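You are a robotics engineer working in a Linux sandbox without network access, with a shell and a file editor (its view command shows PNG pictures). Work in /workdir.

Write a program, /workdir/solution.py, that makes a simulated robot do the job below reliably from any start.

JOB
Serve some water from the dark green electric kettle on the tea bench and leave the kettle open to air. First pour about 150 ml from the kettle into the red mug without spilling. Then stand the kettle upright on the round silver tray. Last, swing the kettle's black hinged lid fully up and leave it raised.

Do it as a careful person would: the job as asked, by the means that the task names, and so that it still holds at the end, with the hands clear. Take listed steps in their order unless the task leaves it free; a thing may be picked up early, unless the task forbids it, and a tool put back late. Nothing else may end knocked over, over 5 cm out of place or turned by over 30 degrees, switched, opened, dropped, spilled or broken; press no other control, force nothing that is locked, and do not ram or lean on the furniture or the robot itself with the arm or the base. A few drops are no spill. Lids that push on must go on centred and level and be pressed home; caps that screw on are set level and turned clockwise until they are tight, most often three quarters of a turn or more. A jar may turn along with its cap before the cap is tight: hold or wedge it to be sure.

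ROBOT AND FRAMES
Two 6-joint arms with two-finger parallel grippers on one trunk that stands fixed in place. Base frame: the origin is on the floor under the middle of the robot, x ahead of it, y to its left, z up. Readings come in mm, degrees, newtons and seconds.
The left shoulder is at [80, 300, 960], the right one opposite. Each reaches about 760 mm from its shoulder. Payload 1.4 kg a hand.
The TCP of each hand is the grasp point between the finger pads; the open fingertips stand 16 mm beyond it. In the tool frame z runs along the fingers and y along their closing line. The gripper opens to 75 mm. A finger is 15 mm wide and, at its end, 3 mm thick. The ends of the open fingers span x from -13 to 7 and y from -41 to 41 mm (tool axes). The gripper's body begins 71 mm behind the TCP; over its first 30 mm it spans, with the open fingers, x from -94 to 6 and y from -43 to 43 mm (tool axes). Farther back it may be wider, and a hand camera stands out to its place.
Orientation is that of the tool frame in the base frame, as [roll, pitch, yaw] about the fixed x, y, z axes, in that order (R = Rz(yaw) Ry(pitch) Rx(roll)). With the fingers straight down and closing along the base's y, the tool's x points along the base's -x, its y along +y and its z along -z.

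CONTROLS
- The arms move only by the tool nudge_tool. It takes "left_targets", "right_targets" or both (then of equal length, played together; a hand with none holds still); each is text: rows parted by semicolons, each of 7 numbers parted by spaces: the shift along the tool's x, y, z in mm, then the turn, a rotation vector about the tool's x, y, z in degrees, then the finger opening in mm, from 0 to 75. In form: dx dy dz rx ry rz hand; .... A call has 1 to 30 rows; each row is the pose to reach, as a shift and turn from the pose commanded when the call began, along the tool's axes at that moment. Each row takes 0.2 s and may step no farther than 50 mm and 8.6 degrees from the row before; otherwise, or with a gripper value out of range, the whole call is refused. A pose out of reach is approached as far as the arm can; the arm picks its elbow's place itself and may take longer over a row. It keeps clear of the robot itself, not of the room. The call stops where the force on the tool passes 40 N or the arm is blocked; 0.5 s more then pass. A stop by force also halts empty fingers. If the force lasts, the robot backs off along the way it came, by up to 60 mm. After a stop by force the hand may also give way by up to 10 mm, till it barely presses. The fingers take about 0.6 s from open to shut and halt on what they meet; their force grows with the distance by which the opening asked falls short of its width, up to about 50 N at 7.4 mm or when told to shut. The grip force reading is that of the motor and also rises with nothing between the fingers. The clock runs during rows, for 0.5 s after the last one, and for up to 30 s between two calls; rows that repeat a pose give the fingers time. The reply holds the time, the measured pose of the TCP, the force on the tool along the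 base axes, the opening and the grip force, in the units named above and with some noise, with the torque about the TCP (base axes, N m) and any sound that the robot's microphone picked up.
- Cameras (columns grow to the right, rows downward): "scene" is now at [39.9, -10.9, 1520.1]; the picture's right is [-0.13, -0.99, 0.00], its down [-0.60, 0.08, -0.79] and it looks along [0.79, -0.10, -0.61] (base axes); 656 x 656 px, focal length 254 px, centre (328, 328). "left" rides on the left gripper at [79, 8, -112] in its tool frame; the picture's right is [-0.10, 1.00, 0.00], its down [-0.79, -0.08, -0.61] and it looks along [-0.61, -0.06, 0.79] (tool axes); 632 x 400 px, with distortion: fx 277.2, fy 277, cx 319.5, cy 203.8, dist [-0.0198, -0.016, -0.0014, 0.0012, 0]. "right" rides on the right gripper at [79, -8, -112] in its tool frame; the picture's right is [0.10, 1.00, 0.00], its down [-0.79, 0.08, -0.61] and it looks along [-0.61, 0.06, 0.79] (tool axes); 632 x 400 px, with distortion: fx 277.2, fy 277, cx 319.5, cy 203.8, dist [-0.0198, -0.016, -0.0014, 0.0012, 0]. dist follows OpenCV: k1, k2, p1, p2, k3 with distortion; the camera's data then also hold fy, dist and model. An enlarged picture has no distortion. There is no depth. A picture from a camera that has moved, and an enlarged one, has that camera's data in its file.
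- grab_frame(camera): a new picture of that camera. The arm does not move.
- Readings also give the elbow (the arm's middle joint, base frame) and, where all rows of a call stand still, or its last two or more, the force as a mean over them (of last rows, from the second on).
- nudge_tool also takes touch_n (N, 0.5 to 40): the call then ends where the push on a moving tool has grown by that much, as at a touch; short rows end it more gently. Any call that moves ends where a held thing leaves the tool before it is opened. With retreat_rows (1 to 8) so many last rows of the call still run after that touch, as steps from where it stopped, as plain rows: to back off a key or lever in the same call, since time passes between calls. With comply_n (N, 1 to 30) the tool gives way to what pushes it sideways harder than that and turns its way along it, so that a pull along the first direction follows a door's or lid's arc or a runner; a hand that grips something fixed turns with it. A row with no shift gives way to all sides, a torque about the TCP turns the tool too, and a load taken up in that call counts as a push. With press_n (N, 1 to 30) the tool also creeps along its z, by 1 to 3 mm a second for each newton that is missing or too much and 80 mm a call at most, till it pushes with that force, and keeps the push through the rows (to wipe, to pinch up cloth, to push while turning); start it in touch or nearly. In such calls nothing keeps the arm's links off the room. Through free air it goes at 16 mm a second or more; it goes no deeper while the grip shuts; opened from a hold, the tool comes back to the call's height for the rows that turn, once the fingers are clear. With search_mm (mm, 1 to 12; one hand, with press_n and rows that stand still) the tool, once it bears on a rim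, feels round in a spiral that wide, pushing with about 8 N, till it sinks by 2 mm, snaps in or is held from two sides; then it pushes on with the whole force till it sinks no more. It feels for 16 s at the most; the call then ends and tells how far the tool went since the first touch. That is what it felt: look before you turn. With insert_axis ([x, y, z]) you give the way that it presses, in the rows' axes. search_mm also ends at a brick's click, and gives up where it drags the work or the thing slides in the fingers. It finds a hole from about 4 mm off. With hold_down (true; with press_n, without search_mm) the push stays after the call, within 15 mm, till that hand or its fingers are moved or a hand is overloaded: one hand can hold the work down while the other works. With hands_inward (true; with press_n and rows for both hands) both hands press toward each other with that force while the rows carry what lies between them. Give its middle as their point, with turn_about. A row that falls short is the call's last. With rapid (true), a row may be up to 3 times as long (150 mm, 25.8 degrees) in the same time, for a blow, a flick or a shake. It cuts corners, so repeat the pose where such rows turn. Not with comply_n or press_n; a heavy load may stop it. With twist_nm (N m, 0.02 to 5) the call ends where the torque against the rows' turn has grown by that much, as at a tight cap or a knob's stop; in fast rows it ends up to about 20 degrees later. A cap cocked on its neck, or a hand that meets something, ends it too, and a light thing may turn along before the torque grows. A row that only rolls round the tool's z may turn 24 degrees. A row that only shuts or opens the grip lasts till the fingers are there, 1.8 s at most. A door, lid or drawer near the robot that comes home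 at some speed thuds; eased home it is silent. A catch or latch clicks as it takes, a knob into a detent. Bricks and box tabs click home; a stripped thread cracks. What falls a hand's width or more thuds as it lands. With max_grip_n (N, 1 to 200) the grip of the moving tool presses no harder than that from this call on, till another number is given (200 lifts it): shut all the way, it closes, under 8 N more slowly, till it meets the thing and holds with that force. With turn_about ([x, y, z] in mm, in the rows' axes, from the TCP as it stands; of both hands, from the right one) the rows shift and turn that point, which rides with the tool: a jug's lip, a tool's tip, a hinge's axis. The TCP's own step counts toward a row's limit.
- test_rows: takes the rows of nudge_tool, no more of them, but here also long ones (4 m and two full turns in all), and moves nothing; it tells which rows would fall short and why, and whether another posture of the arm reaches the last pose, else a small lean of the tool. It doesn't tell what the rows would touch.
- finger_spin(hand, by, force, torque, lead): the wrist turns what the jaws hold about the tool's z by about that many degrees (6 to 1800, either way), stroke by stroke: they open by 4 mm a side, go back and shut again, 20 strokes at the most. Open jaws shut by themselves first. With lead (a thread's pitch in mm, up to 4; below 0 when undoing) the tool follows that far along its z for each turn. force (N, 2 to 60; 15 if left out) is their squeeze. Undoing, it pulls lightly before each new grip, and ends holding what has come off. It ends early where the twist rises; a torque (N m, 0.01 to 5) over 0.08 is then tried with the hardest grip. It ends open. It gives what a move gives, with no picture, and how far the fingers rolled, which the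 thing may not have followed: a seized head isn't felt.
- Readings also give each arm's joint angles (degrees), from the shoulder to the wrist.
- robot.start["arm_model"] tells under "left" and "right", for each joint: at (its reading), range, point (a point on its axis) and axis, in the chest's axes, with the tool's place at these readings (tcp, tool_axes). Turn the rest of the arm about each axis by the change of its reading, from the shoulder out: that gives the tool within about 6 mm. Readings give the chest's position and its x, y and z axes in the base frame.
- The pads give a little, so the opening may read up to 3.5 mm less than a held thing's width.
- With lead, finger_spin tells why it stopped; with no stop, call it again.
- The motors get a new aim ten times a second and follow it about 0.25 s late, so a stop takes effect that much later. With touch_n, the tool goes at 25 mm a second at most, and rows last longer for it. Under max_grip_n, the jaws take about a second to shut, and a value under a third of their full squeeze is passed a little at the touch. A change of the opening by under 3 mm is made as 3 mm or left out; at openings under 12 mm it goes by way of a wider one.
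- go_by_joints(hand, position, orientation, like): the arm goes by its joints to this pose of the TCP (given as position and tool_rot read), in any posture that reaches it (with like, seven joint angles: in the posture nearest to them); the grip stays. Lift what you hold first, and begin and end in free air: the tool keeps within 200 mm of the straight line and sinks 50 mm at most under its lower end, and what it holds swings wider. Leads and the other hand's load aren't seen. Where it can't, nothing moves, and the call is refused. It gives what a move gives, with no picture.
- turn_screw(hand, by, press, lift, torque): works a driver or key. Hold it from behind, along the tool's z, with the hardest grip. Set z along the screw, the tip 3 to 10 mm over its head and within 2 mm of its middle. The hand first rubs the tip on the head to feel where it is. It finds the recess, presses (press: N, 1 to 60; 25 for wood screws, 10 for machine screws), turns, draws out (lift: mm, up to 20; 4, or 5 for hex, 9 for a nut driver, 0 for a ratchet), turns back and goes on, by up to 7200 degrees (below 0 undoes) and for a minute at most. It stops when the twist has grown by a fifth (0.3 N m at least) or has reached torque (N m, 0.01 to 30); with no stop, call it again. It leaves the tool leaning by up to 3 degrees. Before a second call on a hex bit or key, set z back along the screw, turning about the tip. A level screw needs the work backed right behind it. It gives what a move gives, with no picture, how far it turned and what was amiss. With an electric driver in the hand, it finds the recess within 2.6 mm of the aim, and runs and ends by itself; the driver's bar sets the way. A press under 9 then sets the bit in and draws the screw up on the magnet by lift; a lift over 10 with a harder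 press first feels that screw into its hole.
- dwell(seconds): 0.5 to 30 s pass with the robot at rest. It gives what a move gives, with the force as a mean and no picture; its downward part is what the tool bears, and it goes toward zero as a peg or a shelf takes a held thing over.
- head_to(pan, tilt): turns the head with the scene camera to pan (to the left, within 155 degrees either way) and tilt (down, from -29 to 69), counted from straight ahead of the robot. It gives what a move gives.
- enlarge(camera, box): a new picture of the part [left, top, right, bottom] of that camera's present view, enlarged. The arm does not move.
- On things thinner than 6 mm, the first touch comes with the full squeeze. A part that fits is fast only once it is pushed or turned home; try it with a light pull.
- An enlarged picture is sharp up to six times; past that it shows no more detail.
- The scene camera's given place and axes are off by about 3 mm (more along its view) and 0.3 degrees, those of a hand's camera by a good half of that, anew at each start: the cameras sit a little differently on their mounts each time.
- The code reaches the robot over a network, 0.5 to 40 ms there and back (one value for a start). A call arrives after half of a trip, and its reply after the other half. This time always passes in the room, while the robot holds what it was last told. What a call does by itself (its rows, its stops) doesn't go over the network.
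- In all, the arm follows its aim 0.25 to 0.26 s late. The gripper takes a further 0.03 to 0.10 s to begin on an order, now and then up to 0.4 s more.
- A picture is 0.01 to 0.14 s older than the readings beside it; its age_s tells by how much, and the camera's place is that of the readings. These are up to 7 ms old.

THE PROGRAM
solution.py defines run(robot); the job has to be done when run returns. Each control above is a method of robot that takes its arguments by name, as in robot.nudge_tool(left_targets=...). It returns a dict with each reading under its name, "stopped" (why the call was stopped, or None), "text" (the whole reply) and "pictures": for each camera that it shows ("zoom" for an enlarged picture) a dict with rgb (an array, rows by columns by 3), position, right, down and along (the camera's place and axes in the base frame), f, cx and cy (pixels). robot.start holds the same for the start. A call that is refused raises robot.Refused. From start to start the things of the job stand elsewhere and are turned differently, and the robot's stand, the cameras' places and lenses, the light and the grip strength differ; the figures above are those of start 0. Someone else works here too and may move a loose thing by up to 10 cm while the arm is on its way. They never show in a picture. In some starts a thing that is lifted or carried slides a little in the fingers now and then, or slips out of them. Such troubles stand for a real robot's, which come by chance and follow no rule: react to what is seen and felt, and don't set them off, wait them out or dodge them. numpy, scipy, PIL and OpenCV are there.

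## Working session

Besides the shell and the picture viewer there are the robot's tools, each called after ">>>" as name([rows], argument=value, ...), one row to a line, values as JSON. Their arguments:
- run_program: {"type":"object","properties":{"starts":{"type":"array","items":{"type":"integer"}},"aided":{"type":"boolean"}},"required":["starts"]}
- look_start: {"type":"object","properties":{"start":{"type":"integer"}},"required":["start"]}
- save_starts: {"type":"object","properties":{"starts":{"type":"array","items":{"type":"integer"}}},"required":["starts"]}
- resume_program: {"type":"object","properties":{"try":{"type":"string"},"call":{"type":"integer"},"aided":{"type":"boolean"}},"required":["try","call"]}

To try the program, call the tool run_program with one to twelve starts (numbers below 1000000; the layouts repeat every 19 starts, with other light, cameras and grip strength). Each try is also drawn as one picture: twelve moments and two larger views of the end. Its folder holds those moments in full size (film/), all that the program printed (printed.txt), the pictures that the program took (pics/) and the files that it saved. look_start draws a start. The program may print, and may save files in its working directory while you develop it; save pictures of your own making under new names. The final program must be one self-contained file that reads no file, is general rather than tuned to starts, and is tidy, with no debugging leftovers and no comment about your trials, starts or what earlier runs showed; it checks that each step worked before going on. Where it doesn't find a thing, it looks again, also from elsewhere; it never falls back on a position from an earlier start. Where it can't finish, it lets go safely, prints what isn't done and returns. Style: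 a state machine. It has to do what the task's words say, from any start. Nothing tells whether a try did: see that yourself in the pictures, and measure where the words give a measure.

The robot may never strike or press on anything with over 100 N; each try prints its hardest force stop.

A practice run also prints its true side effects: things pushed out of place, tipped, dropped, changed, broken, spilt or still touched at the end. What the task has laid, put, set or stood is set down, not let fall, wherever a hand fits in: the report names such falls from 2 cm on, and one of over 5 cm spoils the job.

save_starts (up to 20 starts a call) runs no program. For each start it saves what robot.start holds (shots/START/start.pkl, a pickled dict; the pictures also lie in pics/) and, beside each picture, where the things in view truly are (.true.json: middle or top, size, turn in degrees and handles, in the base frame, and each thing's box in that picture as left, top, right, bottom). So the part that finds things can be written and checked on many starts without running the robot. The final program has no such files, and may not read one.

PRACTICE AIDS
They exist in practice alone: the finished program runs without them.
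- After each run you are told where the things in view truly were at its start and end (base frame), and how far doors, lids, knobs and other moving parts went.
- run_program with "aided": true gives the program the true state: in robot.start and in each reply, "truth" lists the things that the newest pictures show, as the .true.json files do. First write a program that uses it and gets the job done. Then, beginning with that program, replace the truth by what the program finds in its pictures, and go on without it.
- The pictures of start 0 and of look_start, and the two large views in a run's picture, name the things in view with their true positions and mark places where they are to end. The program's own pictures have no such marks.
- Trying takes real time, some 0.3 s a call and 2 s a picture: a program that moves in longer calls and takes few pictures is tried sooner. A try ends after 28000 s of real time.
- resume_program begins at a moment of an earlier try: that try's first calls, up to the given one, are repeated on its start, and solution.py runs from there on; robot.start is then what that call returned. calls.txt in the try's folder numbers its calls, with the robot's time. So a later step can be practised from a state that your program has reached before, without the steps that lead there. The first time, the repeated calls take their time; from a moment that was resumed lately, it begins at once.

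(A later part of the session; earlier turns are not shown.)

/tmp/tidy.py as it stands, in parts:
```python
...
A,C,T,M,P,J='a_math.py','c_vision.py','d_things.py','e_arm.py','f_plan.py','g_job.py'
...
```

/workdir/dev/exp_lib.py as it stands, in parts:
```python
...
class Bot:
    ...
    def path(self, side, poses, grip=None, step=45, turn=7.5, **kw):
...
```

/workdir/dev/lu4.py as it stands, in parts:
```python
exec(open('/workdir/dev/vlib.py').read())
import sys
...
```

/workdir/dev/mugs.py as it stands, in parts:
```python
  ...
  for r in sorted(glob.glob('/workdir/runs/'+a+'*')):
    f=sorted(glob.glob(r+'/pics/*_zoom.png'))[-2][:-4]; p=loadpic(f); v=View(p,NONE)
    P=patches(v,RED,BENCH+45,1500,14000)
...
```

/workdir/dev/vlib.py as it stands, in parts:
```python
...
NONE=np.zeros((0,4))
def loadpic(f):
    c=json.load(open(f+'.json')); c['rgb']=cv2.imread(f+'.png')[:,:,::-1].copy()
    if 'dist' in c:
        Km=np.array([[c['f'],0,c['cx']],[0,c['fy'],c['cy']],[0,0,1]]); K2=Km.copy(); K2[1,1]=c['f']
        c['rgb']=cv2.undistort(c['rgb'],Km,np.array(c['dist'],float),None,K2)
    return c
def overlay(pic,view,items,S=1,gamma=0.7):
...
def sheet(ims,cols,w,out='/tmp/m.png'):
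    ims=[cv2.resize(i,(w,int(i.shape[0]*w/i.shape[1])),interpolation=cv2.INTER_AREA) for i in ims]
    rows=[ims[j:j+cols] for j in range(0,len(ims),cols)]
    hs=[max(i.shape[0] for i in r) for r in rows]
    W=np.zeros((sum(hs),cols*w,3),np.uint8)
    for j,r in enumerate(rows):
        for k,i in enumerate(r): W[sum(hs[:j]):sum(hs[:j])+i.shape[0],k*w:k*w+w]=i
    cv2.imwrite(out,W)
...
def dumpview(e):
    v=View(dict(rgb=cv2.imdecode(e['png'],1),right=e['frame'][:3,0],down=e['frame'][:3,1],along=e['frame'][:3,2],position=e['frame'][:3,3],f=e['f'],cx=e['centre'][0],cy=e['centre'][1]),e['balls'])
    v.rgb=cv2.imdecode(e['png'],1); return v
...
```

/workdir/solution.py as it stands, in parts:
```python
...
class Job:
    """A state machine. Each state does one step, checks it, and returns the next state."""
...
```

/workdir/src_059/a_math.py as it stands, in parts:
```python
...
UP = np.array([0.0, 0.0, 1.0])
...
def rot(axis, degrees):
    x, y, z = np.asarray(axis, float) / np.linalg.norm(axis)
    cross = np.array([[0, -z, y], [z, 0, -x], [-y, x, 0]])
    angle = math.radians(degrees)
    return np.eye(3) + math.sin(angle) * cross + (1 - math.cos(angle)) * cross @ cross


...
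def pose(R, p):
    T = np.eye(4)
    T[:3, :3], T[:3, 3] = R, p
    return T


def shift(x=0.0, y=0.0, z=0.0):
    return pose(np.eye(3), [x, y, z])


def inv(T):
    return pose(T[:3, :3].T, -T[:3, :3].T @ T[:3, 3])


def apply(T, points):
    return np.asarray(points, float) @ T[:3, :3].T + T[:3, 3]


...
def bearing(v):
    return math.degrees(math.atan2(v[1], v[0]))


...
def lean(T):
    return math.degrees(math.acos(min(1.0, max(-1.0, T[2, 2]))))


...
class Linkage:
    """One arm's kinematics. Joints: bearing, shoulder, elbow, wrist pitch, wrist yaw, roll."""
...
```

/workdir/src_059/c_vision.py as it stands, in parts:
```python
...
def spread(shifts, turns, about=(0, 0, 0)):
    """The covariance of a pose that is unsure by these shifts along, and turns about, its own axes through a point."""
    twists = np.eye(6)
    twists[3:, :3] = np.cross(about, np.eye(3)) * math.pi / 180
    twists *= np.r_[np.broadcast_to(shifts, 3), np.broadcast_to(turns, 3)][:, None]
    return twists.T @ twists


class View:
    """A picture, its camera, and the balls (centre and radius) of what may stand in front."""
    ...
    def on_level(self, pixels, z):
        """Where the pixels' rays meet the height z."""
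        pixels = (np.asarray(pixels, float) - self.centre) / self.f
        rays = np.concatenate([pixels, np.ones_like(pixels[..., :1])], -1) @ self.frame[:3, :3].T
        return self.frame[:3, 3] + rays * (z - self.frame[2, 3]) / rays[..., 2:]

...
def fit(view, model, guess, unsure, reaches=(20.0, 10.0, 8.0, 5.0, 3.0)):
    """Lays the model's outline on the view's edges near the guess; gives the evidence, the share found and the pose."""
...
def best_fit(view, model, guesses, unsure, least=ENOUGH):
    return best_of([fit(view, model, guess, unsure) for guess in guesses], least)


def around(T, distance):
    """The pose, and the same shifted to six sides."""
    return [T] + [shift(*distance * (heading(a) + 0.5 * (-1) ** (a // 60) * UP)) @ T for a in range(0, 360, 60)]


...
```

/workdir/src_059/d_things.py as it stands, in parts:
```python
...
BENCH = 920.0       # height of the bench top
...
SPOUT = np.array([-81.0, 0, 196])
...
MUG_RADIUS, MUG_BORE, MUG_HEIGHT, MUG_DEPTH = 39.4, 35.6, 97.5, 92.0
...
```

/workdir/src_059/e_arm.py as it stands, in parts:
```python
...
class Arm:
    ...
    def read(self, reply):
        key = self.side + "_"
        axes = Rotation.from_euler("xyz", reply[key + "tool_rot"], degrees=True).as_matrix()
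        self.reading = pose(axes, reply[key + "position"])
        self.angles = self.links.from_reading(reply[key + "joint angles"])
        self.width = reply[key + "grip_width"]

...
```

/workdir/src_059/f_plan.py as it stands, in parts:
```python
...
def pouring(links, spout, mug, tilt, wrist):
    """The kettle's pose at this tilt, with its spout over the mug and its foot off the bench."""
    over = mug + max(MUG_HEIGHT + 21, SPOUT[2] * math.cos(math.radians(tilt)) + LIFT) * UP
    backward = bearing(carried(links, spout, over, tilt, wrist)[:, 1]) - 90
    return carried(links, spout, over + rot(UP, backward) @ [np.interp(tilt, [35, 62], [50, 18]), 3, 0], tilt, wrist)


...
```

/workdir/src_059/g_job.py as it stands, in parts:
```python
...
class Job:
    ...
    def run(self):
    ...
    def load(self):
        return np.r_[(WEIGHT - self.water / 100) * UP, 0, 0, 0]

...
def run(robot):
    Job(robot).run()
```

View /tmp/m.png

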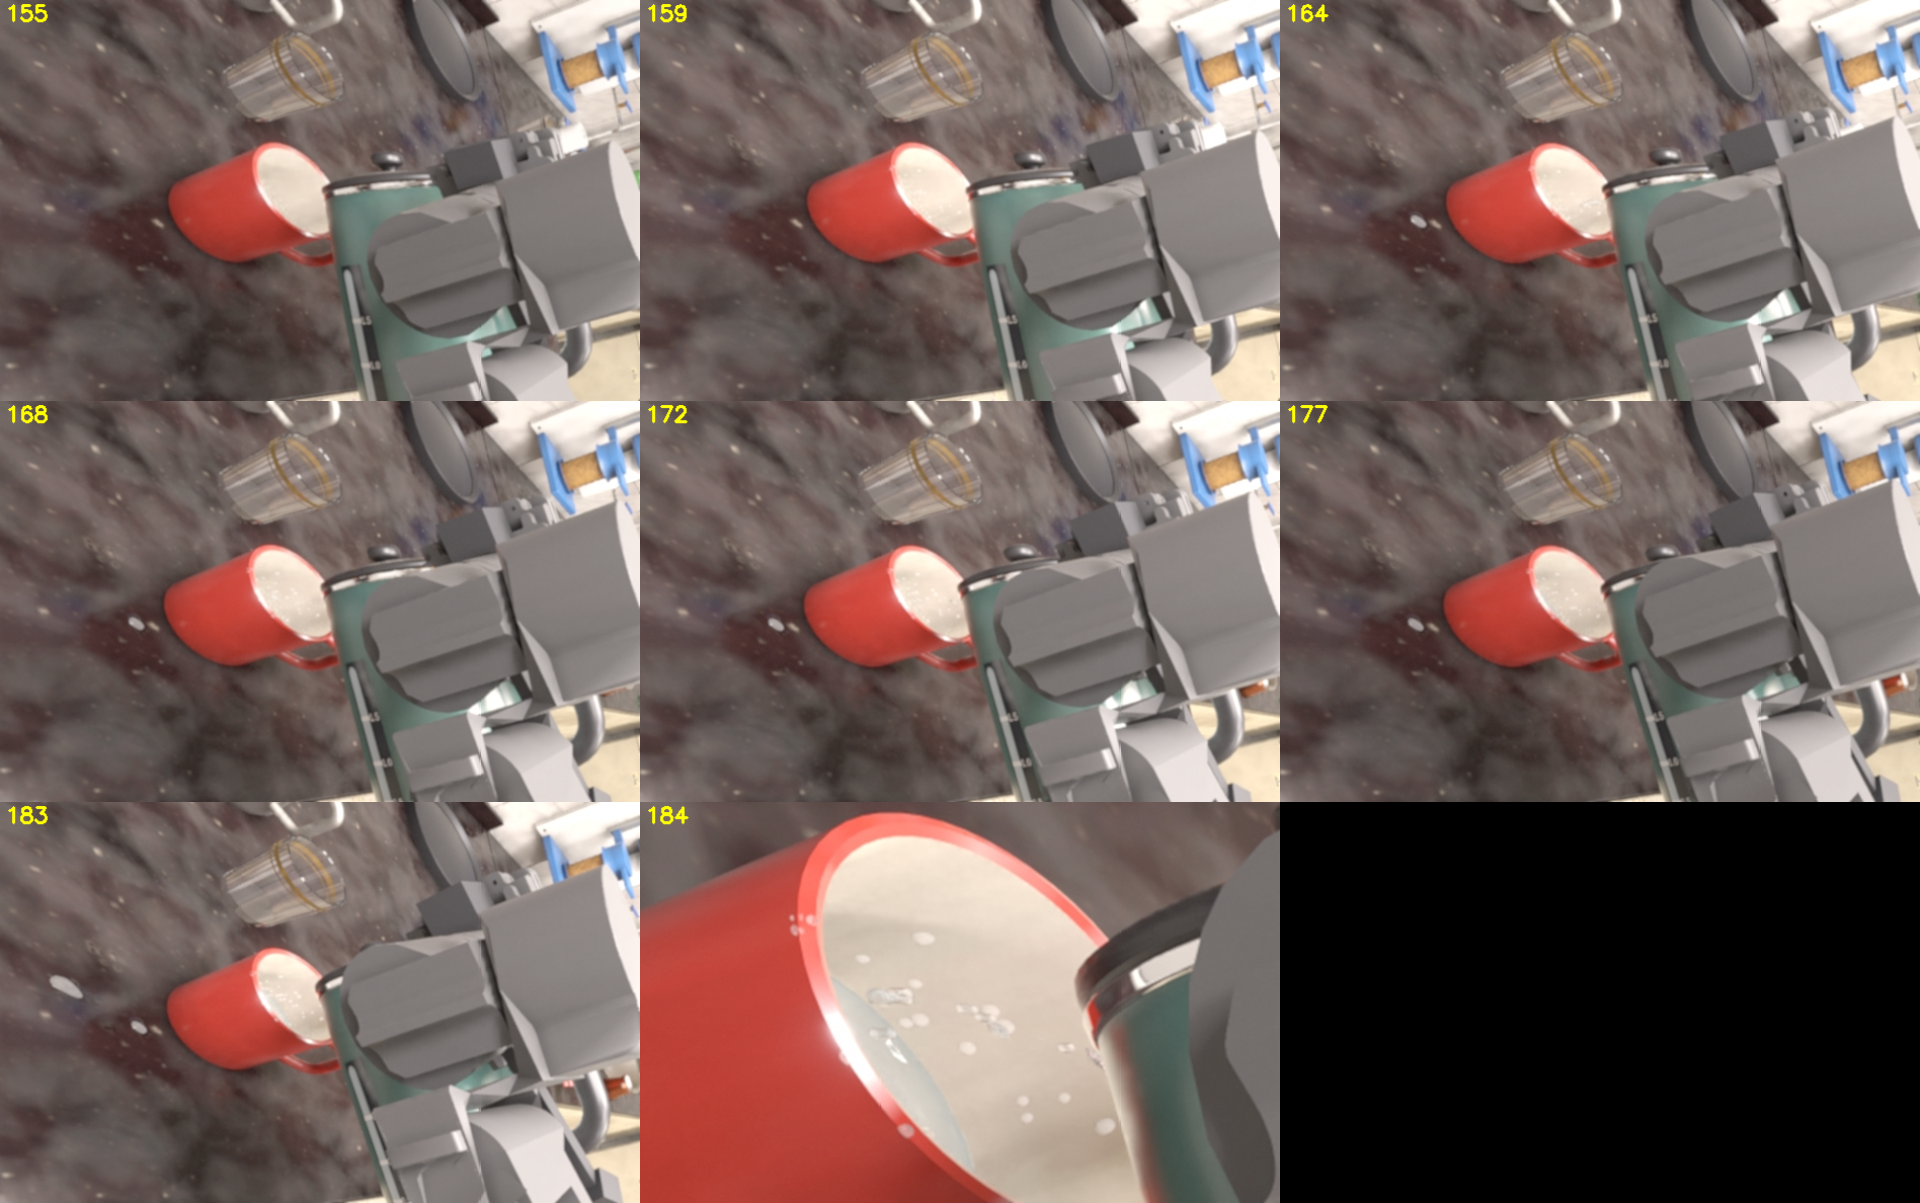

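```bash
cd /workdir && cat src/z_stop.py; sed -n 100,191p src/y_dev.py; cat sm lg resume.sh; ./build.sh src/y_dev.py
```

```text
def _stop(self):
    raise SystemExit
Job.place = _stop
def water_in(view, mug):
    r = _water_in(view, mug); j = D["job"]
    K, m = true_kettle(), true_mug()
    say("  WATER tilt %.1f" % j.tipping, np.array(r), "" if K is None or m is None else "lean %.1f spout %s" % (lean(K), rot(UP, -bearing(-K[:, 0] + K[:, 2])) @ (apply(K, SPOUT) - m)),
        "err", j.right.pose[:3, 3] - j.right.target[:3, 3])
    return r

_kettle_near = kettle_near
def kettle_near(view, place, lids):
    T = _kettle_near(view, place, lids); K = true_kettle()
    say("  NEAR", "None" if T is None else T[:3, 3], "" if T is None or K is None else "vs true %s %s" % ((T - K)[:3, 3], rotvec((inv(K) @ T)[:3, :3])), T is not None and len(lids) > 1 and "lid %d" % lid_angle(view, T))
    if T is not None: overlay(view, partial(kettle_model, lid=lid_angle(view, T)), T)
    return T

def traced_call(cls, name, after=None):
    f = getattr(cls, name)
    def g(self, *a, **k):
        if after is None: say("==", name, kdesc()); checkpoint(self, name)
        r = f(self, *a, **k)
        if after: after(self, *a)
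        return r
    g.__name__ = name
    setattr(cls, name, g)

def armdesc(arm):
    return "%s pos %s err %s dq %s lag %.0f w %.1f F %.0f load %s" % (arm.side, arm.pose[:3, 3], arm.pose[:3, 3] - arm.target[:3, 3], arm.joints - arm.goal, gap(arm.reading, arm.command)[0], arm.width, D.get("force", {}).get(arm.side, 0), arm.load[:3])

for name in "prepare survey turn take put_back carry aim pour place unlatch swing recover give_up".split():
    if hasattr(Job, name): traced_call(Job, name)
traced_call(Arm, "follow", lambda arm, *a: say("    mv", armdesc(arm), kdesc() if arm in D["job"].engaged else ""))
traced_call(Arm, "fingers", lambda arm, o: say("  fingers", o, armdesc(arm), kdesc()))
traced_call(Arm, "correct", lambda arm, *e: say("  correct", arm.side, "bias", arm.bias))

def flat(o):
    if isinstance(o, View): return ("View", {k: getattr(o, k) for k in ("frame", "f", "centre", "size", "balls")})
    return o

def checkpoint(job, name):
    own = lambda o, *skip: {k: flat(v) for k, v in vars(o).items() if k not in ("robot", "links", "arms", "prepare") + skip}
    D["ckpt"].append(pickle.dumps(dict(state=name, call=D["calls"], truth=D.get("truth"), job=own(job, "left", "right", "head", "layout", "engaged"), engaged={a.side: d for a, d in job.engaged.items()},
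        left=own(job.left), right=own(job.right), head=own(job.head), layout=own(job.layout))))

def restored(robot):
    import base64
    c = pickle.loads(base64.b64decode(RESUME))
    def make(cls, d, **more):
        o = cls.__new__(cls)
        for k, v in d.items(): setattr(o, k, make(View, v[1]) if isinstance(v, tuple) and isinstance(v[0], str) and v[0] == "View" else v)
        vars(o).update(more); return o
    arms = tuple(make(Arm, c[s], robot=robot, links=Linkage(s)) for s in ("left", "right"))
    job = make(Job, c["job"], robot=robot, arms=arms, left=arms[0], right=arms[1], head=make(Head, c["head"], robot=robot, arms=arms), layout=make(Layout, c["layout"]),
               engaged={a: dict(c["engaged"])[a.side] for a in arms if a.side in c["engaged"]})
    D["calls"] = c["call"]; D["truth"] = D["truth"] or c["truth"]
    job.prepare = getattr(job, globals().get("RESUME_STATE") or c["state"])
    return job

def run(robot):
    global LOG
    LOG = open("log.txt", "w")
    D.update(calls=0, clock=0, dump=[], ckpt=[])
    job = D["job"] = restored(Spy(robot)) if "RESUME" in globals() else Job(Spy(robot))
    try:
        job.run()
    except SystemExit:
        pass
    except Exception:
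        traceback.print_exc(file=LOG); print("CRASH", traceback.format_exc()[-300:])
    say("end", kdesc())
    pickle.dump(D.get("dump"), open("dump.pkl", "wb"))
    pickle.dump(D["ckpt"], open("ckpt.pkl", "wb"))

_nudge = nudge
def nudge(robot, plans, **o):
    try:
        _nudge(robot, plans, **o)
    finally:
        if len(plans) > 1: say("  TUG", *[armdesc(a) for a in plans], kdesc())

Job.swings = Job.regrips = Job.turns = 0

_ko = Job.kettle_over
def kettle_over(self, view, mug, expected):
    D["last"] = []
    try:
        T = _ko(self, view, mug, expected)
    finally:
        L = D["last"]; w = max(L[1:], key=lambda r: r[0])
        say("  fit pour kettle %d/100 ev%.0f wide %.2f ev%.0f" % (100 * L[0][1], L[0][0], w[1], w[0]))
    overlay(view, kettle_model, T)
    D["dump"].append(dict(call=view.call, who="pour", name="kettle", guesses=[expected], T=T, K=true_kettle(), mug=true_mug(), frame=view.frame.copy(), f=view.f, centre=view.centre, balls=view.balls, png=view.png))
    return T
Job.kettle_over = kettle_over
#!/usr/bin/env python3
import sys,re,glob
for pat in sys.argv[1:]:
  for r in sorted(glob.glob('/workdir/runs/'+pat+'*')):
    try: L=open(r+'/log.txt').read().splitlines()
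    except OSError: continue
    st=[l.split()[3][:4] for l in L if ' == ' in l and 'survey' not in l and 'prepare' not in l]
    fits=[(int(m[2])/max(1,int(m[3])),l.split()[0],m[1]) for l in L for m in [re.search(r'fit (\w+) \w+ (\d+)/(\d+)',l)] if m]
    w=[l for l in L if 'WATER' in l]
    sp=[list(map(float,re.search(r'spout \[([^]]*)\]',l)[1].split())) for l in w if 'spout' in l and float(re.search(r'tilt ([\d.]+)',l)[1])>60]
    ext=' '.join('%d..%d'%(min(c),max(c)) for c in zip(*sp))
    print(r.split('/')[-1],'L%d'%(int(r.split('start')[-1])%19),' '.join(st),'| pours',len(w),w and re.search(r'tilt [\d.]+',w[-1])[0],ext,'| tugs',sum('TUG' in l for l in L),'| minfit %.2f@%s %s'%min(fits),'|',re.sub(r' +',' ',L[-1]))
#!/bin/bash
# lg RUN [pattern] : short log
grep -v "  mv \|fit mug_in\|fit pour\|kettle_near body\|correct" /workdir/runs/$1/log.txt | grep -E "${2:-.}" | sed -E 's/ +/ /g; s/\[ /[/g; s/dq \[[^]]*\]//; s/load \[[^]]*\]//' | cut -c1-${3:-170}
#!/bin/bash
# resume.sh RUN STATE[:n] [extra files]
cd /workdir; run=$1; st=$2; shift 2
./build.sh src/y_dev.py "$@"
python3 - $run $st <<'P'
import sys,pickle,base64
name,_,n=sys.argv[2].partition(':')
c=[c for c in pickle.load(open('runs/%s/ckpt.pkl'%sys.argv[1],'rb')) if pickle.loads(c)['state']==name][int(n or 0)]
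open('solution.py','a').write('\nRESUME = "%s"\n'%base64.b64encode(c).decode())
print('resume',sys.argv[1],'call',pickle.loads(c)['call'])
P
```

```bash
cd /workdir && cat > src/z_stop.py <<'E'

def _stop(self):
    raise SystemExit
Job.place = Job.put_back = _stop
E
./build.sh src/y_dev.py src/z_stop.py; tail -5 solution.py
```

```text
Job.kettle_over = kettle_over

def _stop(self):
    raise SystemExit
Job.place = Job.put_back = _stop
```

>>> run_program(starts=[297], aided=true)

```text
start 297: the program ran to its end; ended at 211 s after 147 calls; force stops 0; side effects: kettle tipped; kettle is still touched; picture: runs/061_start297/film.png
truly, at the start (base frame, mm): kettle middle [568.0, 186.0, 1018.0], turned 176.0 degrees; mug middle [605.0, -427.0, 969.0], turned -124.0 degrees; serving tray top [610.0, -148.0, 922.0], turned 178.0 degrees; kettle lid middle [596.0, 184.0, 1119.0], turned to -0.0 degrees (shut 0.0, open 82.0); kettle switch middle [550.0, 284.0, 942.0], turned to -0.0 degrees (shut 0.0, open 14.0); serving tray middle [610.0, -148.0, 930.0], turned 178.0 degrees; tokens drawer middle [628.0, -430.0, 764.0], slid to 0.0 (shut 0.0, open 336.0); spoons drawer middle [628.0, 21.0, 764.0], slid to 0.0 (shut 0.0, open 336.0)
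truly, at the end (base frame, mm): kettle middle [445.0, -450.0, 1108.0], turned -158.0 degrees; mug middle [605.0, -427.0, 969.0], turned -124.0 degrees; serving tray top [610.0, -148.0, 922.0], turned 178.0 degrees; kettle lid middle [537.0, -432.0, 1152.0], turned to -0.0 degrees (shut 0.0, open 82.0); kettle switch middle [349.0, -373.0, 1086.0], turned to -0.0 degrees (shut 0.0, open 14.0); tea glass middle [760.0, -480.0, 966.0], turned 150.0 degrees
truly, parts that move: kettle lid turns from 0 (shut) to 82 (open) degrees: -0 at the start, -0 to -0 on the way, -0 at the end; kettle switch turns from 0 (shut) to 14 (open) degrees: -0 at the start, -0 to -0 on the way, -0 at the end; tokens drawer slides from 0 (shut) to 336 (open) mm: 0 at the start, 0 to 0 on the way, 0 at the end; spoons drawer slides from 0 (shut) to 336 (open) mm: 0 at the start, 0 to 0 on the way, 0 at the end; gas knob turns from 0 (shut) to 160 (open) degrees: 0 at the start, 0 to 0 on the way, 0 at the end; coffee plate dial turns from 0 (shut) to 160 (open) degrees: 0 at the start, 0 to 0 on the way, 0 at the end
```

```bash
cd /workdir && cp final_059.py solution.py; grep -v "  mv " runs/061_start297/log.txt | sed -E 's/ +/ /g; s/\[ /[/g; s/dq \[[^]]*\]//; s/load \[[^]]*\]//' | cut -c1-190 | sed -n '/== take/,$p' | grep -v "fit mug_in" | head -90; grep "  mv " runs/061_start297/log.txt | sed -n '18,34p' | sed -E 's/ +/ /g; s/\[ /[/g' | cut -c1-250
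```

```text
 33 48.9 == take trueK [513.5 77.8 919.8] yaw -95 lean 0.2 lid -0.0
 37 57.7 fit line_up kettle 90/100 ev93 [501.6 95.2 953.7] moved 42/5.2 vs true [-12.5 6.2 22.3] [1. 5.1 1.1]
 37 57.7 fit line_up kettle 90/100 ev93 [501.6 95.3 954. ] moved 0/0.1 vs true [-12.3 6.2 22.4] [1. 5.1 1.2]
 37 57.7 correct right bias [2.3 -3.9 0.9 -0.1 -2.2 2. ]
 40 61.7 fit line_up kettle 86/100 ev72 [521.4 77.6 915.8] moved 6/2.4 vs true [1.4 -2.4 -6.5] [1. 1.1 -1.8]
 40 61.7 correct right bias [2.6 -3.7 1.7 -1.5 -4.3 2.7]
 43 66.4 fingers 31.0 right pos [520. -42. 1044.4] err [1.3 0.9 0.9]  lag 2 w 31.0 F 0  trueK [513.5 78.3 919.9] yaw -95 lean 0.1 lid -0.0
 46 70.5 fingers 0.0 right pos [540.7 -49.5 1039.1] err [0.1 -4.6 -4.3]  lag 10 w 22.3 F 59  trueK [518.6 78. 920. ] yaw -91 lean 0.0 lid -0.0
 52 82.2 fit check_load kettle 91/100 ev102 [522.6 -235.5 1108. ] moved 18/7.2 vs true [4.2 -2.1 -6.4] [-0.5 0.6 0.1]
 52 82.2 == carry trueK [517.9 -235.4 1113.7] yaw -138 lean 25.9 lid -0.0
 54 82.2 fit find_mug mug 29/100 ev16 FAIL [604.7 -405.6 929. ] moved 40/0.0 vs true [-11.2 5.3 9. ]
 56 87.6 == aim trueK [383.6 -455. 1111.1] yaw -158 lean 49.0 lid -0.0
 60 94.8 fit find_mug mug 99/100 ev119 [611.2 -409.5 922.8] moved 15/0.6 vs true [-4.7 1.4 2.8]
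 62 94.8 correct left bias [-2.4 -2.2 1.2 -3.5 5.3 -1.6]
 63 96.5 == pour trueK [382.8 -455.8 1111.3] yaw -158 lean 49.3 lid None
 65 98.6 fit pour kettle 84/100 ev93 wide 0.83 ev94
 66 98.6 WATER tilt 52.0 [0. 78.] lean 49.2 spout [-29.3 5.9 177.7] err [1.1 -0.6 2.1]
 68 102.1 fit pour kettle 82/100 ev84 wide 0.83 ev84
 69 102.1 WATER tilt 60.0 [0. 74.1] lean 56.5 spout [-30.9 5.4 160.8] err [-7.7 -2.7 3.1]
 72 107.7 fit pour kettle 78/100 ev74 wide 0.77 ev74
 73 107.7 WATER tilt 62.0 [0. 78.] lean 58.4 spout [-20.9 9.1 153.7] err [-7.7 -2. 3.9]
 76 113.0 fit pour kettle 76/100 ev70 wide 0.77 ev71
 77 113.0 WATER tilt 64.0 [0. 78.] lean 60.2 spout [-19.3 8.6 147.2] err [-6.9 -2.3 5.2]
 80 118.4 fit pour kettle 77/100 ev72 wide 0.84 ev72
 81 118.4 WATER tilt 66.0 [0. 78.] lean 62.8 spout [-20.4 10.3 137.6] err [-6.6 -2.1 4.6]
 84 123.8 fit pour kettle 76/100 ev68 wide 0.79 ev69
 85 123.8 WATER tilt 68.0 [0. 74.1] lean 63.6 spout [-17.6 9.3 137.6] err [-6.3 -2.6 7.2]
 88 129.2 fit pour kettle 70/100 ev57 wide 0.70 ev57
 89 129.2 WATER tilt 70.0 [0. 74.1] lean 66.1 spout [-20.4 10.1 128.7] err [-6.6 -2.8 5.9]
 92 134.7 fit pour kettle 71/100 ev59 wide 0.72 ev60
 93 134.7 WATER tilt 72.0 [0. 74.1] lean 67.6 spout [-20.1 11.3 131.6] err [-7.4 -3.2 6.4]
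 96 140.1 fit pour kettle 74/100 ev56 wide 0.74 ev57
 97 140.1 WATER tilt 74.0 [0. 74.1] lean 70.2 spout [-20.7 12.2 129.5] err [-7.4 -2. 7. ]
 100 145.5 fit pour kettle 73/100 ev56 wide 0.77 ev57
 101 145.5 WATER tilt 76.0 [0. 78.] lean 72.0 spout [-20.1 10.1 129.7] err [-7.7 -2.4 5.8]
 104 150.9 fit pour kettle 79/100 ev62 wide 0.79 ev62
 105 150.9 WATER tilt 78.0 [0. 78.] lean 73.9 spout [-19.8 9.5 131.9] err [-7.4 -3.4 7.3]
 108 156.4 fit pour kettle 83/100 ev65 wide 0.83 ev66
 109 156.4 WATER tilt 80.0 [0. 78.] lean 75.8 spout [-18.9 12. 130.4] err [-8.4 -2.9 7.4]
 112 161.8 fit pour kettle 78/100 ev62 wide 0.76 ev65
 113 161.8 WATER tilt 82.0 [0. 78.] lean 77.8 spout [-19.1 10.5 133.6] err [-8.1 -3.3 10.3]
 116 167.3 fit pour kettle 75/100 ev55 wide 0.76 ev57
 117 167.3 WATER tilt 84.0 [0. 93.6] lean 80.0 spout [-19.8 13. 132.2] err [-7.6 -2.6 10.1]
 120 172.7 fit pour kettle 76/100 ev55 wide 0.76 ev58
 121 172.7 WATER tilt 86.0 [0. 78.] lean 81.9 spout [-17.7 12.4 128.9] err [-7.3 -2. 7.6]
 124 178.0 fit pour kettle 79/100 ev57 wide 0.78 ev60
 125 178.0 WATER tilt 88.0 [0. 74.1] lean 83.9 spout [-18.9 10.8 132.4] err [-8.4 -3. 8.7]
 128 183.3 fit pour kettle 75/100 ev56 wide 0.78 ev57
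 129 183.3 WATER tilt 90.0 [0. 93.6] lean 85.7 spout [-15.3 12.3 134.4] err [-7.8 -3.5 10. ]
 132 188.7 fit pour kettle 80/100 ev56 wide 0.79 ev56
 133 188.7 WATER tilt 92.0 [100.5 100.5] lean 87.6 spout [-15.8 11.7 133.7] err [-8.3 -3.8 10.7]
 134 188.7 WATER tilt 92.0 [97.3 97.3] lean 87.6 spout [-15.8 11.7 133.7] err [-8.3 -3.8 10.7]
 135 188.7 WATER tilt 92.0 [0. 97.5] lean 87.6 spout [-15.8 11.7 133.7] err [-8.3 -3.8 10.7]
 138 194.3 fit pour kettle 77/100 ev54 wide 0.79 ev52
 139 194.3 WATER tilt 93.9 [122.2 122.2] lean 89.5 spout [-14.5 11.4 131.5] err [-8. -3.3 10.2]
 142 199.1 fit pour kettle 74/100 ev50 wide 0.74 ev49
 143 199.1 WATER tilt 94.9 [146. 146.] lean 90.8 spout [-16.2 11.7 131.1] err [-8.4 -3.3 9.9]
 144 199.1 WATER tilt 94.9 [149.5 149.5] lean 90.8 spout [-16.2 11.7 131.1] err [-8.4 -3.3 9.9]
 145 199.1 WATER tilt 94.9 [147. 147.] lean 90.8 spout [-16.2 11.7 131.1] err [-8.4 -3.3 9.9]
 147 210.6 end trueK [389.5 -455.4 1021.7] yaw -158 lean 49.2 lid -0.0
 28 47.9 mv left pos [229.5 500.3 1129.8] err [0.1 -1.7 1.8] dq [-0.2 0.1 -0.7 0.9 -0. -0.3] lag 2 w 36.3 F 0 load [0. 0. 0.] 
 34 55.2 mv right pos [413.3 -66.2 1153. ] err [-0.9 -2. -2. ] dq [-0.1 -0.5 0.3 0.9 0.1 0.4] lag 3 w 52.1 F 0 load [0. 0. 0.] 
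 35 57.0 mv right pos [430.9 -37.5 1073.2] err [-0.1 -2.2 -0.3] dq [-0.2 -0.4 0.5 0.1 0.4 0. ] lag 2 w 52.1 F 0 load [0. 0. 0.] 
 36 57.7 mv right pos [430.4 -36.2 1073.8] err [-0.6 -0.9 0.4] dq [-0. -0.3 0.3 0.1 0.2 0. ] lag 3 w 52.1 F 0 load [0. 0. 0.] 
 38 61.0 mv right pos [468.1 -39.5 1046.7] err [-2.7 -0.7 -0.8] dq [0.3 -0.4 0.3 0.7 -0.3 -0.1] lag 4 w 52.1 F 0 load [0. 0. 0.] 
 39 61.7 mv right pos [470.1 -39.1 1047. ] err [-0.7 -0.3 -0.5] dq [0.1 -0.1 -0. 0.5 -0.1 -0. ] lag 4 w 52.1 F 0 load [0. 0. 0.] 
 41 64.0 mv right pos [517.1 -41.9 1044.9] err [-1.6 1. 1.4] dq [0.2 -0.2 0.3 -0.6 -0. -0.3] lag 4 w 52.1 F 0 load [0. 0. 0.] trueK [513.5 78.3 919.9] yaw -95 lean 0.1 lid -0.0
 42 64.9 mv right pos [520. -41.8 1044. ] err [1.3 1.1 0.6] dq [0. 0.4 -0.4 -0.4 -0.1 -0.1] lag 2 w 52.1 F 0 load [0. 0. 0.] trueK [513.5 78.3 919.9] yaw -95 lean 0.1 lid -0.0
 44 67.9 mv right pos [538.7 -46.1 1040.5] err [-1.9 -1.3 -3. ] dq [0.2 -0. 0.4 -0. -0.6 -0.4] lag 6 w 31.0 F 0 load [0. 0. 0.] trueK [516.8 77.5 920. ] yaw -92 lean 0.0 lid -0.0
 45 68.6 mv right pos [540.2 -45.9 1040. ] err [-0.4 -1.1 -3.4] dq [0.1 0.3 0. 0.2 -0.6 -0.3] lag 8 w 31.0 F 0 load [0. 0. 0.] trueK [517.7 77.3 920. ] yaw -92 lean 0.1 lid -0.0
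 47 71.2 mv right pos [540.5 -50.6 1039.8] err [-0.2 -1.2 0.7] dq [0. -0.1 -0.1 0.3 -0.2 -0.7] lag 1 w 22.0 F 59 load [0. 0. 0.] trueK [518.6 78. 920. ] yaw -91 lean 0.0 lid -0.0
 48 74.8 mv right pos [482.8 -58.1 1039.7] err [-1.5 -5.5 -3.8] dq [-0.3 -0.7 1.3 1. 0.2 0.7] lag 49 w 21.7 F 58 load [0. 0. 6.3] trueK [508.9 62.7 920.3] yaw -114 lean 0.2 lid -0.0
 49 80.7 mv right pos [509.7 -303.9 1266.2] err [4.8 3.5 -9. ] dq [0.2 0.9 0.7 -1.1 -0.5 0.8] lag 67 w 21.7 F 59 load [0. 0. 10.5] trueK [522.8 -232.2 1104.7] yaw -138 lean 25.9 lid -0.0
 50 81.4 mv right pos [508.1 -306.1 1271. ] err [3.1 1.3 -4.2] dq [0. 0.7 -0.1 -0.2 -0.2 0.3] lag 69 w 21.7 F 59 load [0. 0. 10.5] trueK [520.3 -234.6 1109.6] yaw -138 lean 26.1 lid -0.0
 51 82.2 mv right pos [505.4 -307. 1275.8] err [0.5 0.3 0.6] dq [0. 0.1 -0.2 -0.1 0.1 -0.1] lag 67 w 21.7 F 59 load [0. 0. 10.5] trueK [518.1 -235.4 1113.7] yaw -138 lean 25.8 lid -0.0
 55 86.9 mv right pos [411.7 -508.2 1284.7] err [-2.1 0.3 6.4] dq [0. -0.3 -0.8 0.6 0.4 -0.8] lag 48 w 21.4 F 59 load [0. 0. 10.5] trueK [382.2 -455.5 1114.2] yaw -158 lean 49.5 lid -0.0
 56 87.6 mv right pos [411.7 -508.6 1281.1] err [-2.1 -0.1 2.9] dq [-0.1 -0.4 -0.5 1.5 0.5 0.8] lag 46 w 21.4 F 59 load [0. 0. 10.5] trueK [383.6 -455. 1111.1] yaw -158 lean 49.0 lid -0.0
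```

```bash
cd /workdir && cat > /tmp/q.py <<'E'
exec(open('/workdir/dev/vlib.py').read())
r='/workdir/runs/060_start297/pics/'
ims=[]
def add(p,n):
    im=(255*(p['rgb']/255.)**0.7).astype(np.uint8)[:,:,::-1].copy()
    im=cv2.resize(im,(632,400)) if im.shape[0]==400 else np.pad(cv2.resize(im,(400,400)),((0,0),(0,232),(0,0)))
    cv2.putText(im,n+' '+str(np.round(p['position'])),(5,20),0,.7,(0,255,255),2); ims.append(im)
for n in ('064','079','128','194','229'):
    add(loadpic(r+n+'_zoom'),n)
fs=sorted(glob.glob(r+'*_zoom.png'))
big=[f for f in fs if json.load(open(f[:-4]+'.json'))['position'][2]<1450 and 300<json.load(open(f[:-4]+'.json'))['f']<1000 and int(os.path.basename(f)[:3])>240]
for f in (big[3],big[len(big)-12]): add(loadpic(f[:-4]),os.path.basename(f)[:3])
r='/workdir/runs/061_start297/pics/'
fs=sorted(glob.glob(r+'*_zoom.png'))
for f in (fs[15],fs[-4]): add(loadpic(f[:-4]),'aided '+os.path.basename(f)[:3])
sheet(ims,3,640)
E
python3 /tmp/q.py
```

```text
(no output)
```

View /tmp/m.png

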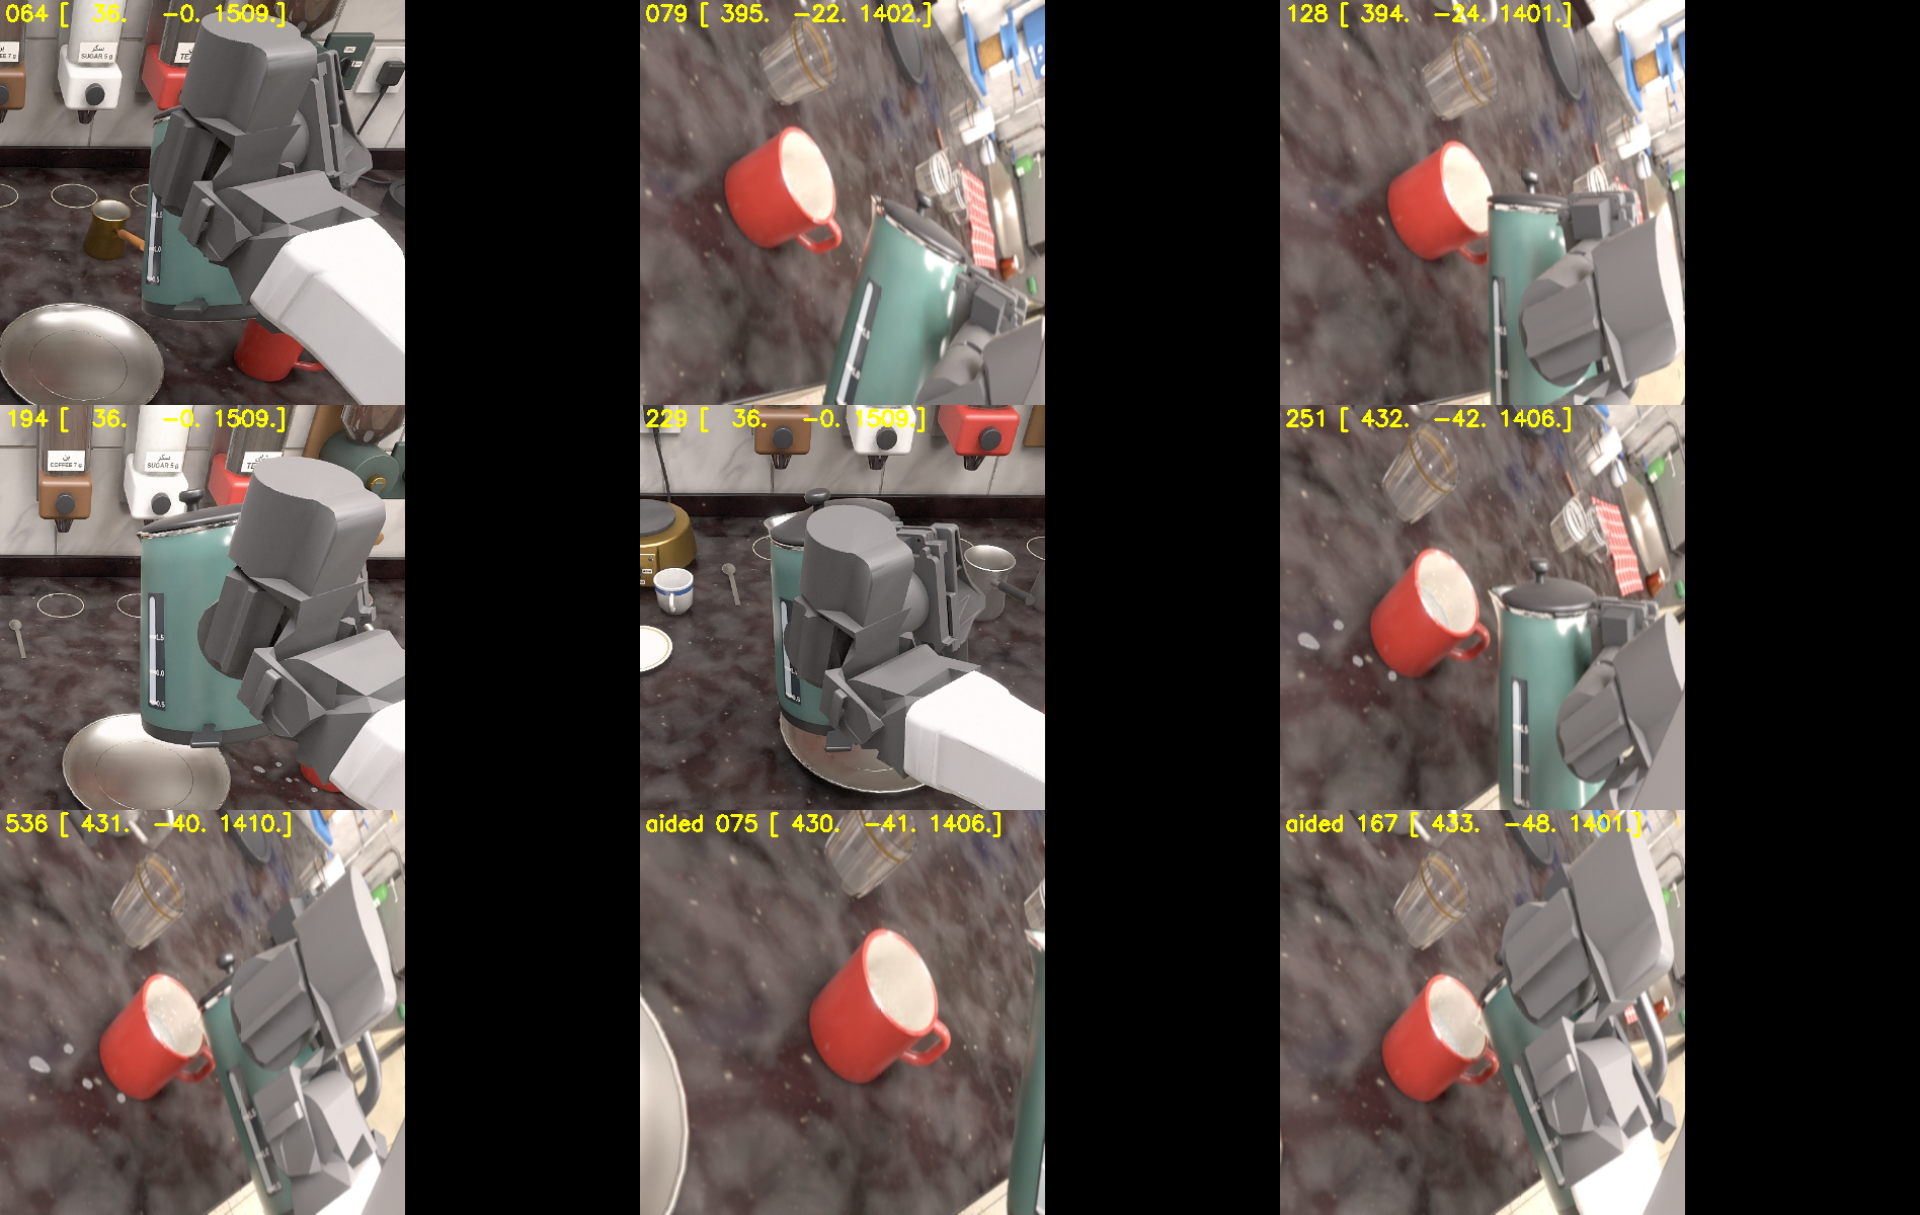

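```bash
cd /workdir && cat > dev/pourfit.py <<'E'
"""Kettle and mug poses in the left camera's pouring pictures of an unaided run."""
import sys; A=sys.argv[1:]; sys.argv=['x']
exec(open('/workdir/dev/vlib.py').read())
r='/workdir/runs/'+A[0]; lo,hi=int(A[1]),int(A[2])
fs=sorted(glob.glob(r+'/pics/*_zoom.json')); C=[json.load(open(f)) for f in fs]
mug=K=None; ims=[]
right=Linkage('right')
for k,f in enumerate(fs[:-1]):
    n=int(os.path.basename(f)[:3])
    if not(lo<=n<=hi and C[k]['position'][2]<1450 and C[k]['f']<1000 and C[k+1]['f']>1000 and C[k+1]['position'][2]<1450): continue
    p=loadpic(f[:-5]); v=View(p,NONE); w=View(loadpic(fs[k+1][:-5]),NONE)
    mouth=w.on_level(w.size/2,BENCH+MUG_HEIGHT)
    mug=best_fit(v,mug_model,[mug] if mug is not None else around(shift(*mouth[:2],BENCH),25),spread(20,[4,4,0.01],MUG_HEIGHT*UP),0.3)
    if K is None:
        G=[pouring(right,SPOUT,mug[:3,3],52,wr)@pose(rot([1,0,0],a)@rot(UP,b),SPOUT)@shift(*-SPOUT) for wr in (-70,-55,-40) for a in (-15,0,15) for b in (-15,0,15)]
    else: G=around(K,12)+[K@pose(rot([0,1,0],-a),SPOUT)@shift(*-SPOUT) for a in (2,8)]
    ev,sh,K=max([fit(v,kettle_model,g,spread(12,4,SPOUT)) for g in G],key=lambda x:x[0])
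    L=inv(mug)@K
    s=rot(UP,-bearing(-L[:,0]+L[:,2]))@apply(L,SPOUT)
    print(n,'ev %.0f share %.2f lean %.1f roll(y axis up) %.1f heading %.0f spout'%(ev,sh,lean(L),math.degrees(math.asin(L[2,1])),bearing(K[:,2])),s,'mug lean %.1f'%lean(mug))
    ims.append(overlay(p,v,[(kettle_model,K),(mug_model,mug)]))
sheet(ims[::max(1,len(ims)//9)][:9],3,640)
E
python3 dev/pourfit.py 060_start297 70 190
```

```text
79 ev 71 share 0.59 lean 51.2 roll(y axis up) -4.2 heading 10 spout [-28.1 -24.9 174. ] mug lean 7.7
83 ev 71 share 0.61 lean 53.1 roll(y axis up) -5.4 heading 7 spout [-30.3 -12.4 179.9] mug lean 7.7
86 ev 63 share 0.58 lean 57.5 roll(y axis up) -1.7 heading 11 spout [-19.8 -15.9 151.2] mug lean 7.7
91 ev 52 share 0.52 lean 58.8 roll(y axis up) -1.3 heading 12 spout [-15.   -7.8 151.7] mug lean 7.6
96 ev 59 share 0.55 lean 59.9 roll(y axis up) -1.0 heading 13 spout [-12.2  -4.5 146.3] mug lean 7.5
100 ev 58 share 0.53 lean 61.4 roll(y axis up) -1.1 heading 14 spout [-13.5  -1.4 142.4] mug lean 7.5
105 ev 62 share 0.53 lean 62.4 roll(y axis up) -0.7 heading 14 spout [-14.    0.2 139.1] mug lean 7.6
110 ev 57 share 0.56 lean 66.1 roll(y axis up) 0.2 heading 13 spout [-20.9  14.5 146.6] mug lean 7.6
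114 ev 50 share 0.50 lean 65.6 roll(y axis up) 0.4 heading 14 spout [-14.1   7.2 137.3] mug lean 7.6
119 ev 52 share 0.52 lean 68.0 roll(y axis up) 0.4 heading 14 spout [-14.3   4.9 134.7] mug lean 7.7
123 ev 49 share 0.53 lean 69.1 roll(y axis up) 1.7 heading 15 spout [-15.5  13.6 147.2] mug lean 7.6
128 ev 51 share 0.54 lean 72.3 roll(y axis up) 0.4 heading 13 spout [-19.   -3.6 121.7] mug lean 7.6
132 ev 58 share 0.53 lean 74.8 roll(y axis up) 16.8 heading 13 spout [ -7.4 -40.2 123. ] mug lean 7.8
137 ev 58 share 0.50 lean 75.7 roll(y axis up) 17.2 heading 13 spout [  1.8 -52.  110.6] mug lean 7.7
141 ev 57 share 0.50 lean 77.1 roll(y axis up) 17.8 heading 14 spout [-11.2 -41.9 120.1] mug lean 7.6
146 ev 62 share 0.53 lean 79.2 roll(y axis up) 18.4 heading 13 spout [-10.8 -38.5 124.1] mug lean 7.7
150 ev 63 share 0.55 lean 82.2 roll(y axis up) 16.7 heading 12 spout [-13.4 -40.8 120.7] mug lean 7.8
155 ev 66 share 0.55 lean 83.8 roll(y axis up) 18.5 heading 11 spout [ -7.  -47.7 109.2] mug lean 6.0
159 ev 56 share 0.51 lean 88.2 roll(y axis up) 18.2 heading 8 spout [ -9.9 -57.9 109.2] mug lean 7.7
164 ev 55 share 0.53 lean 88.8 roll(y axis up) 21.6 heading 9 spout [ 13.3 -78.6  83.5] mug lean 7.7
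168 ev 52 share 0.52 lean 90.4 roll(y axis up) 22.2 heading 9 spout [ 28.1 -84.2  76.4] mug lean 7.8
172 ev 45 share 0.51 lean 91.1 roll(y axis up) 23.3 heading 9 spout [ 32.9 -86.4  71.7] mug lean 7.8
177 ev 38 share 0.46 lean 93.0 roll(y axis up) 23.3 heading 9 spout [ 32.4 -87.8  73.6] mug lean 7.7
183 ev 31 share 0.45 lean 98.1 roll(y axis up) 24.9 heading 5 spout [ 34.5 -82.5  72.4] mug lean 6.1
```

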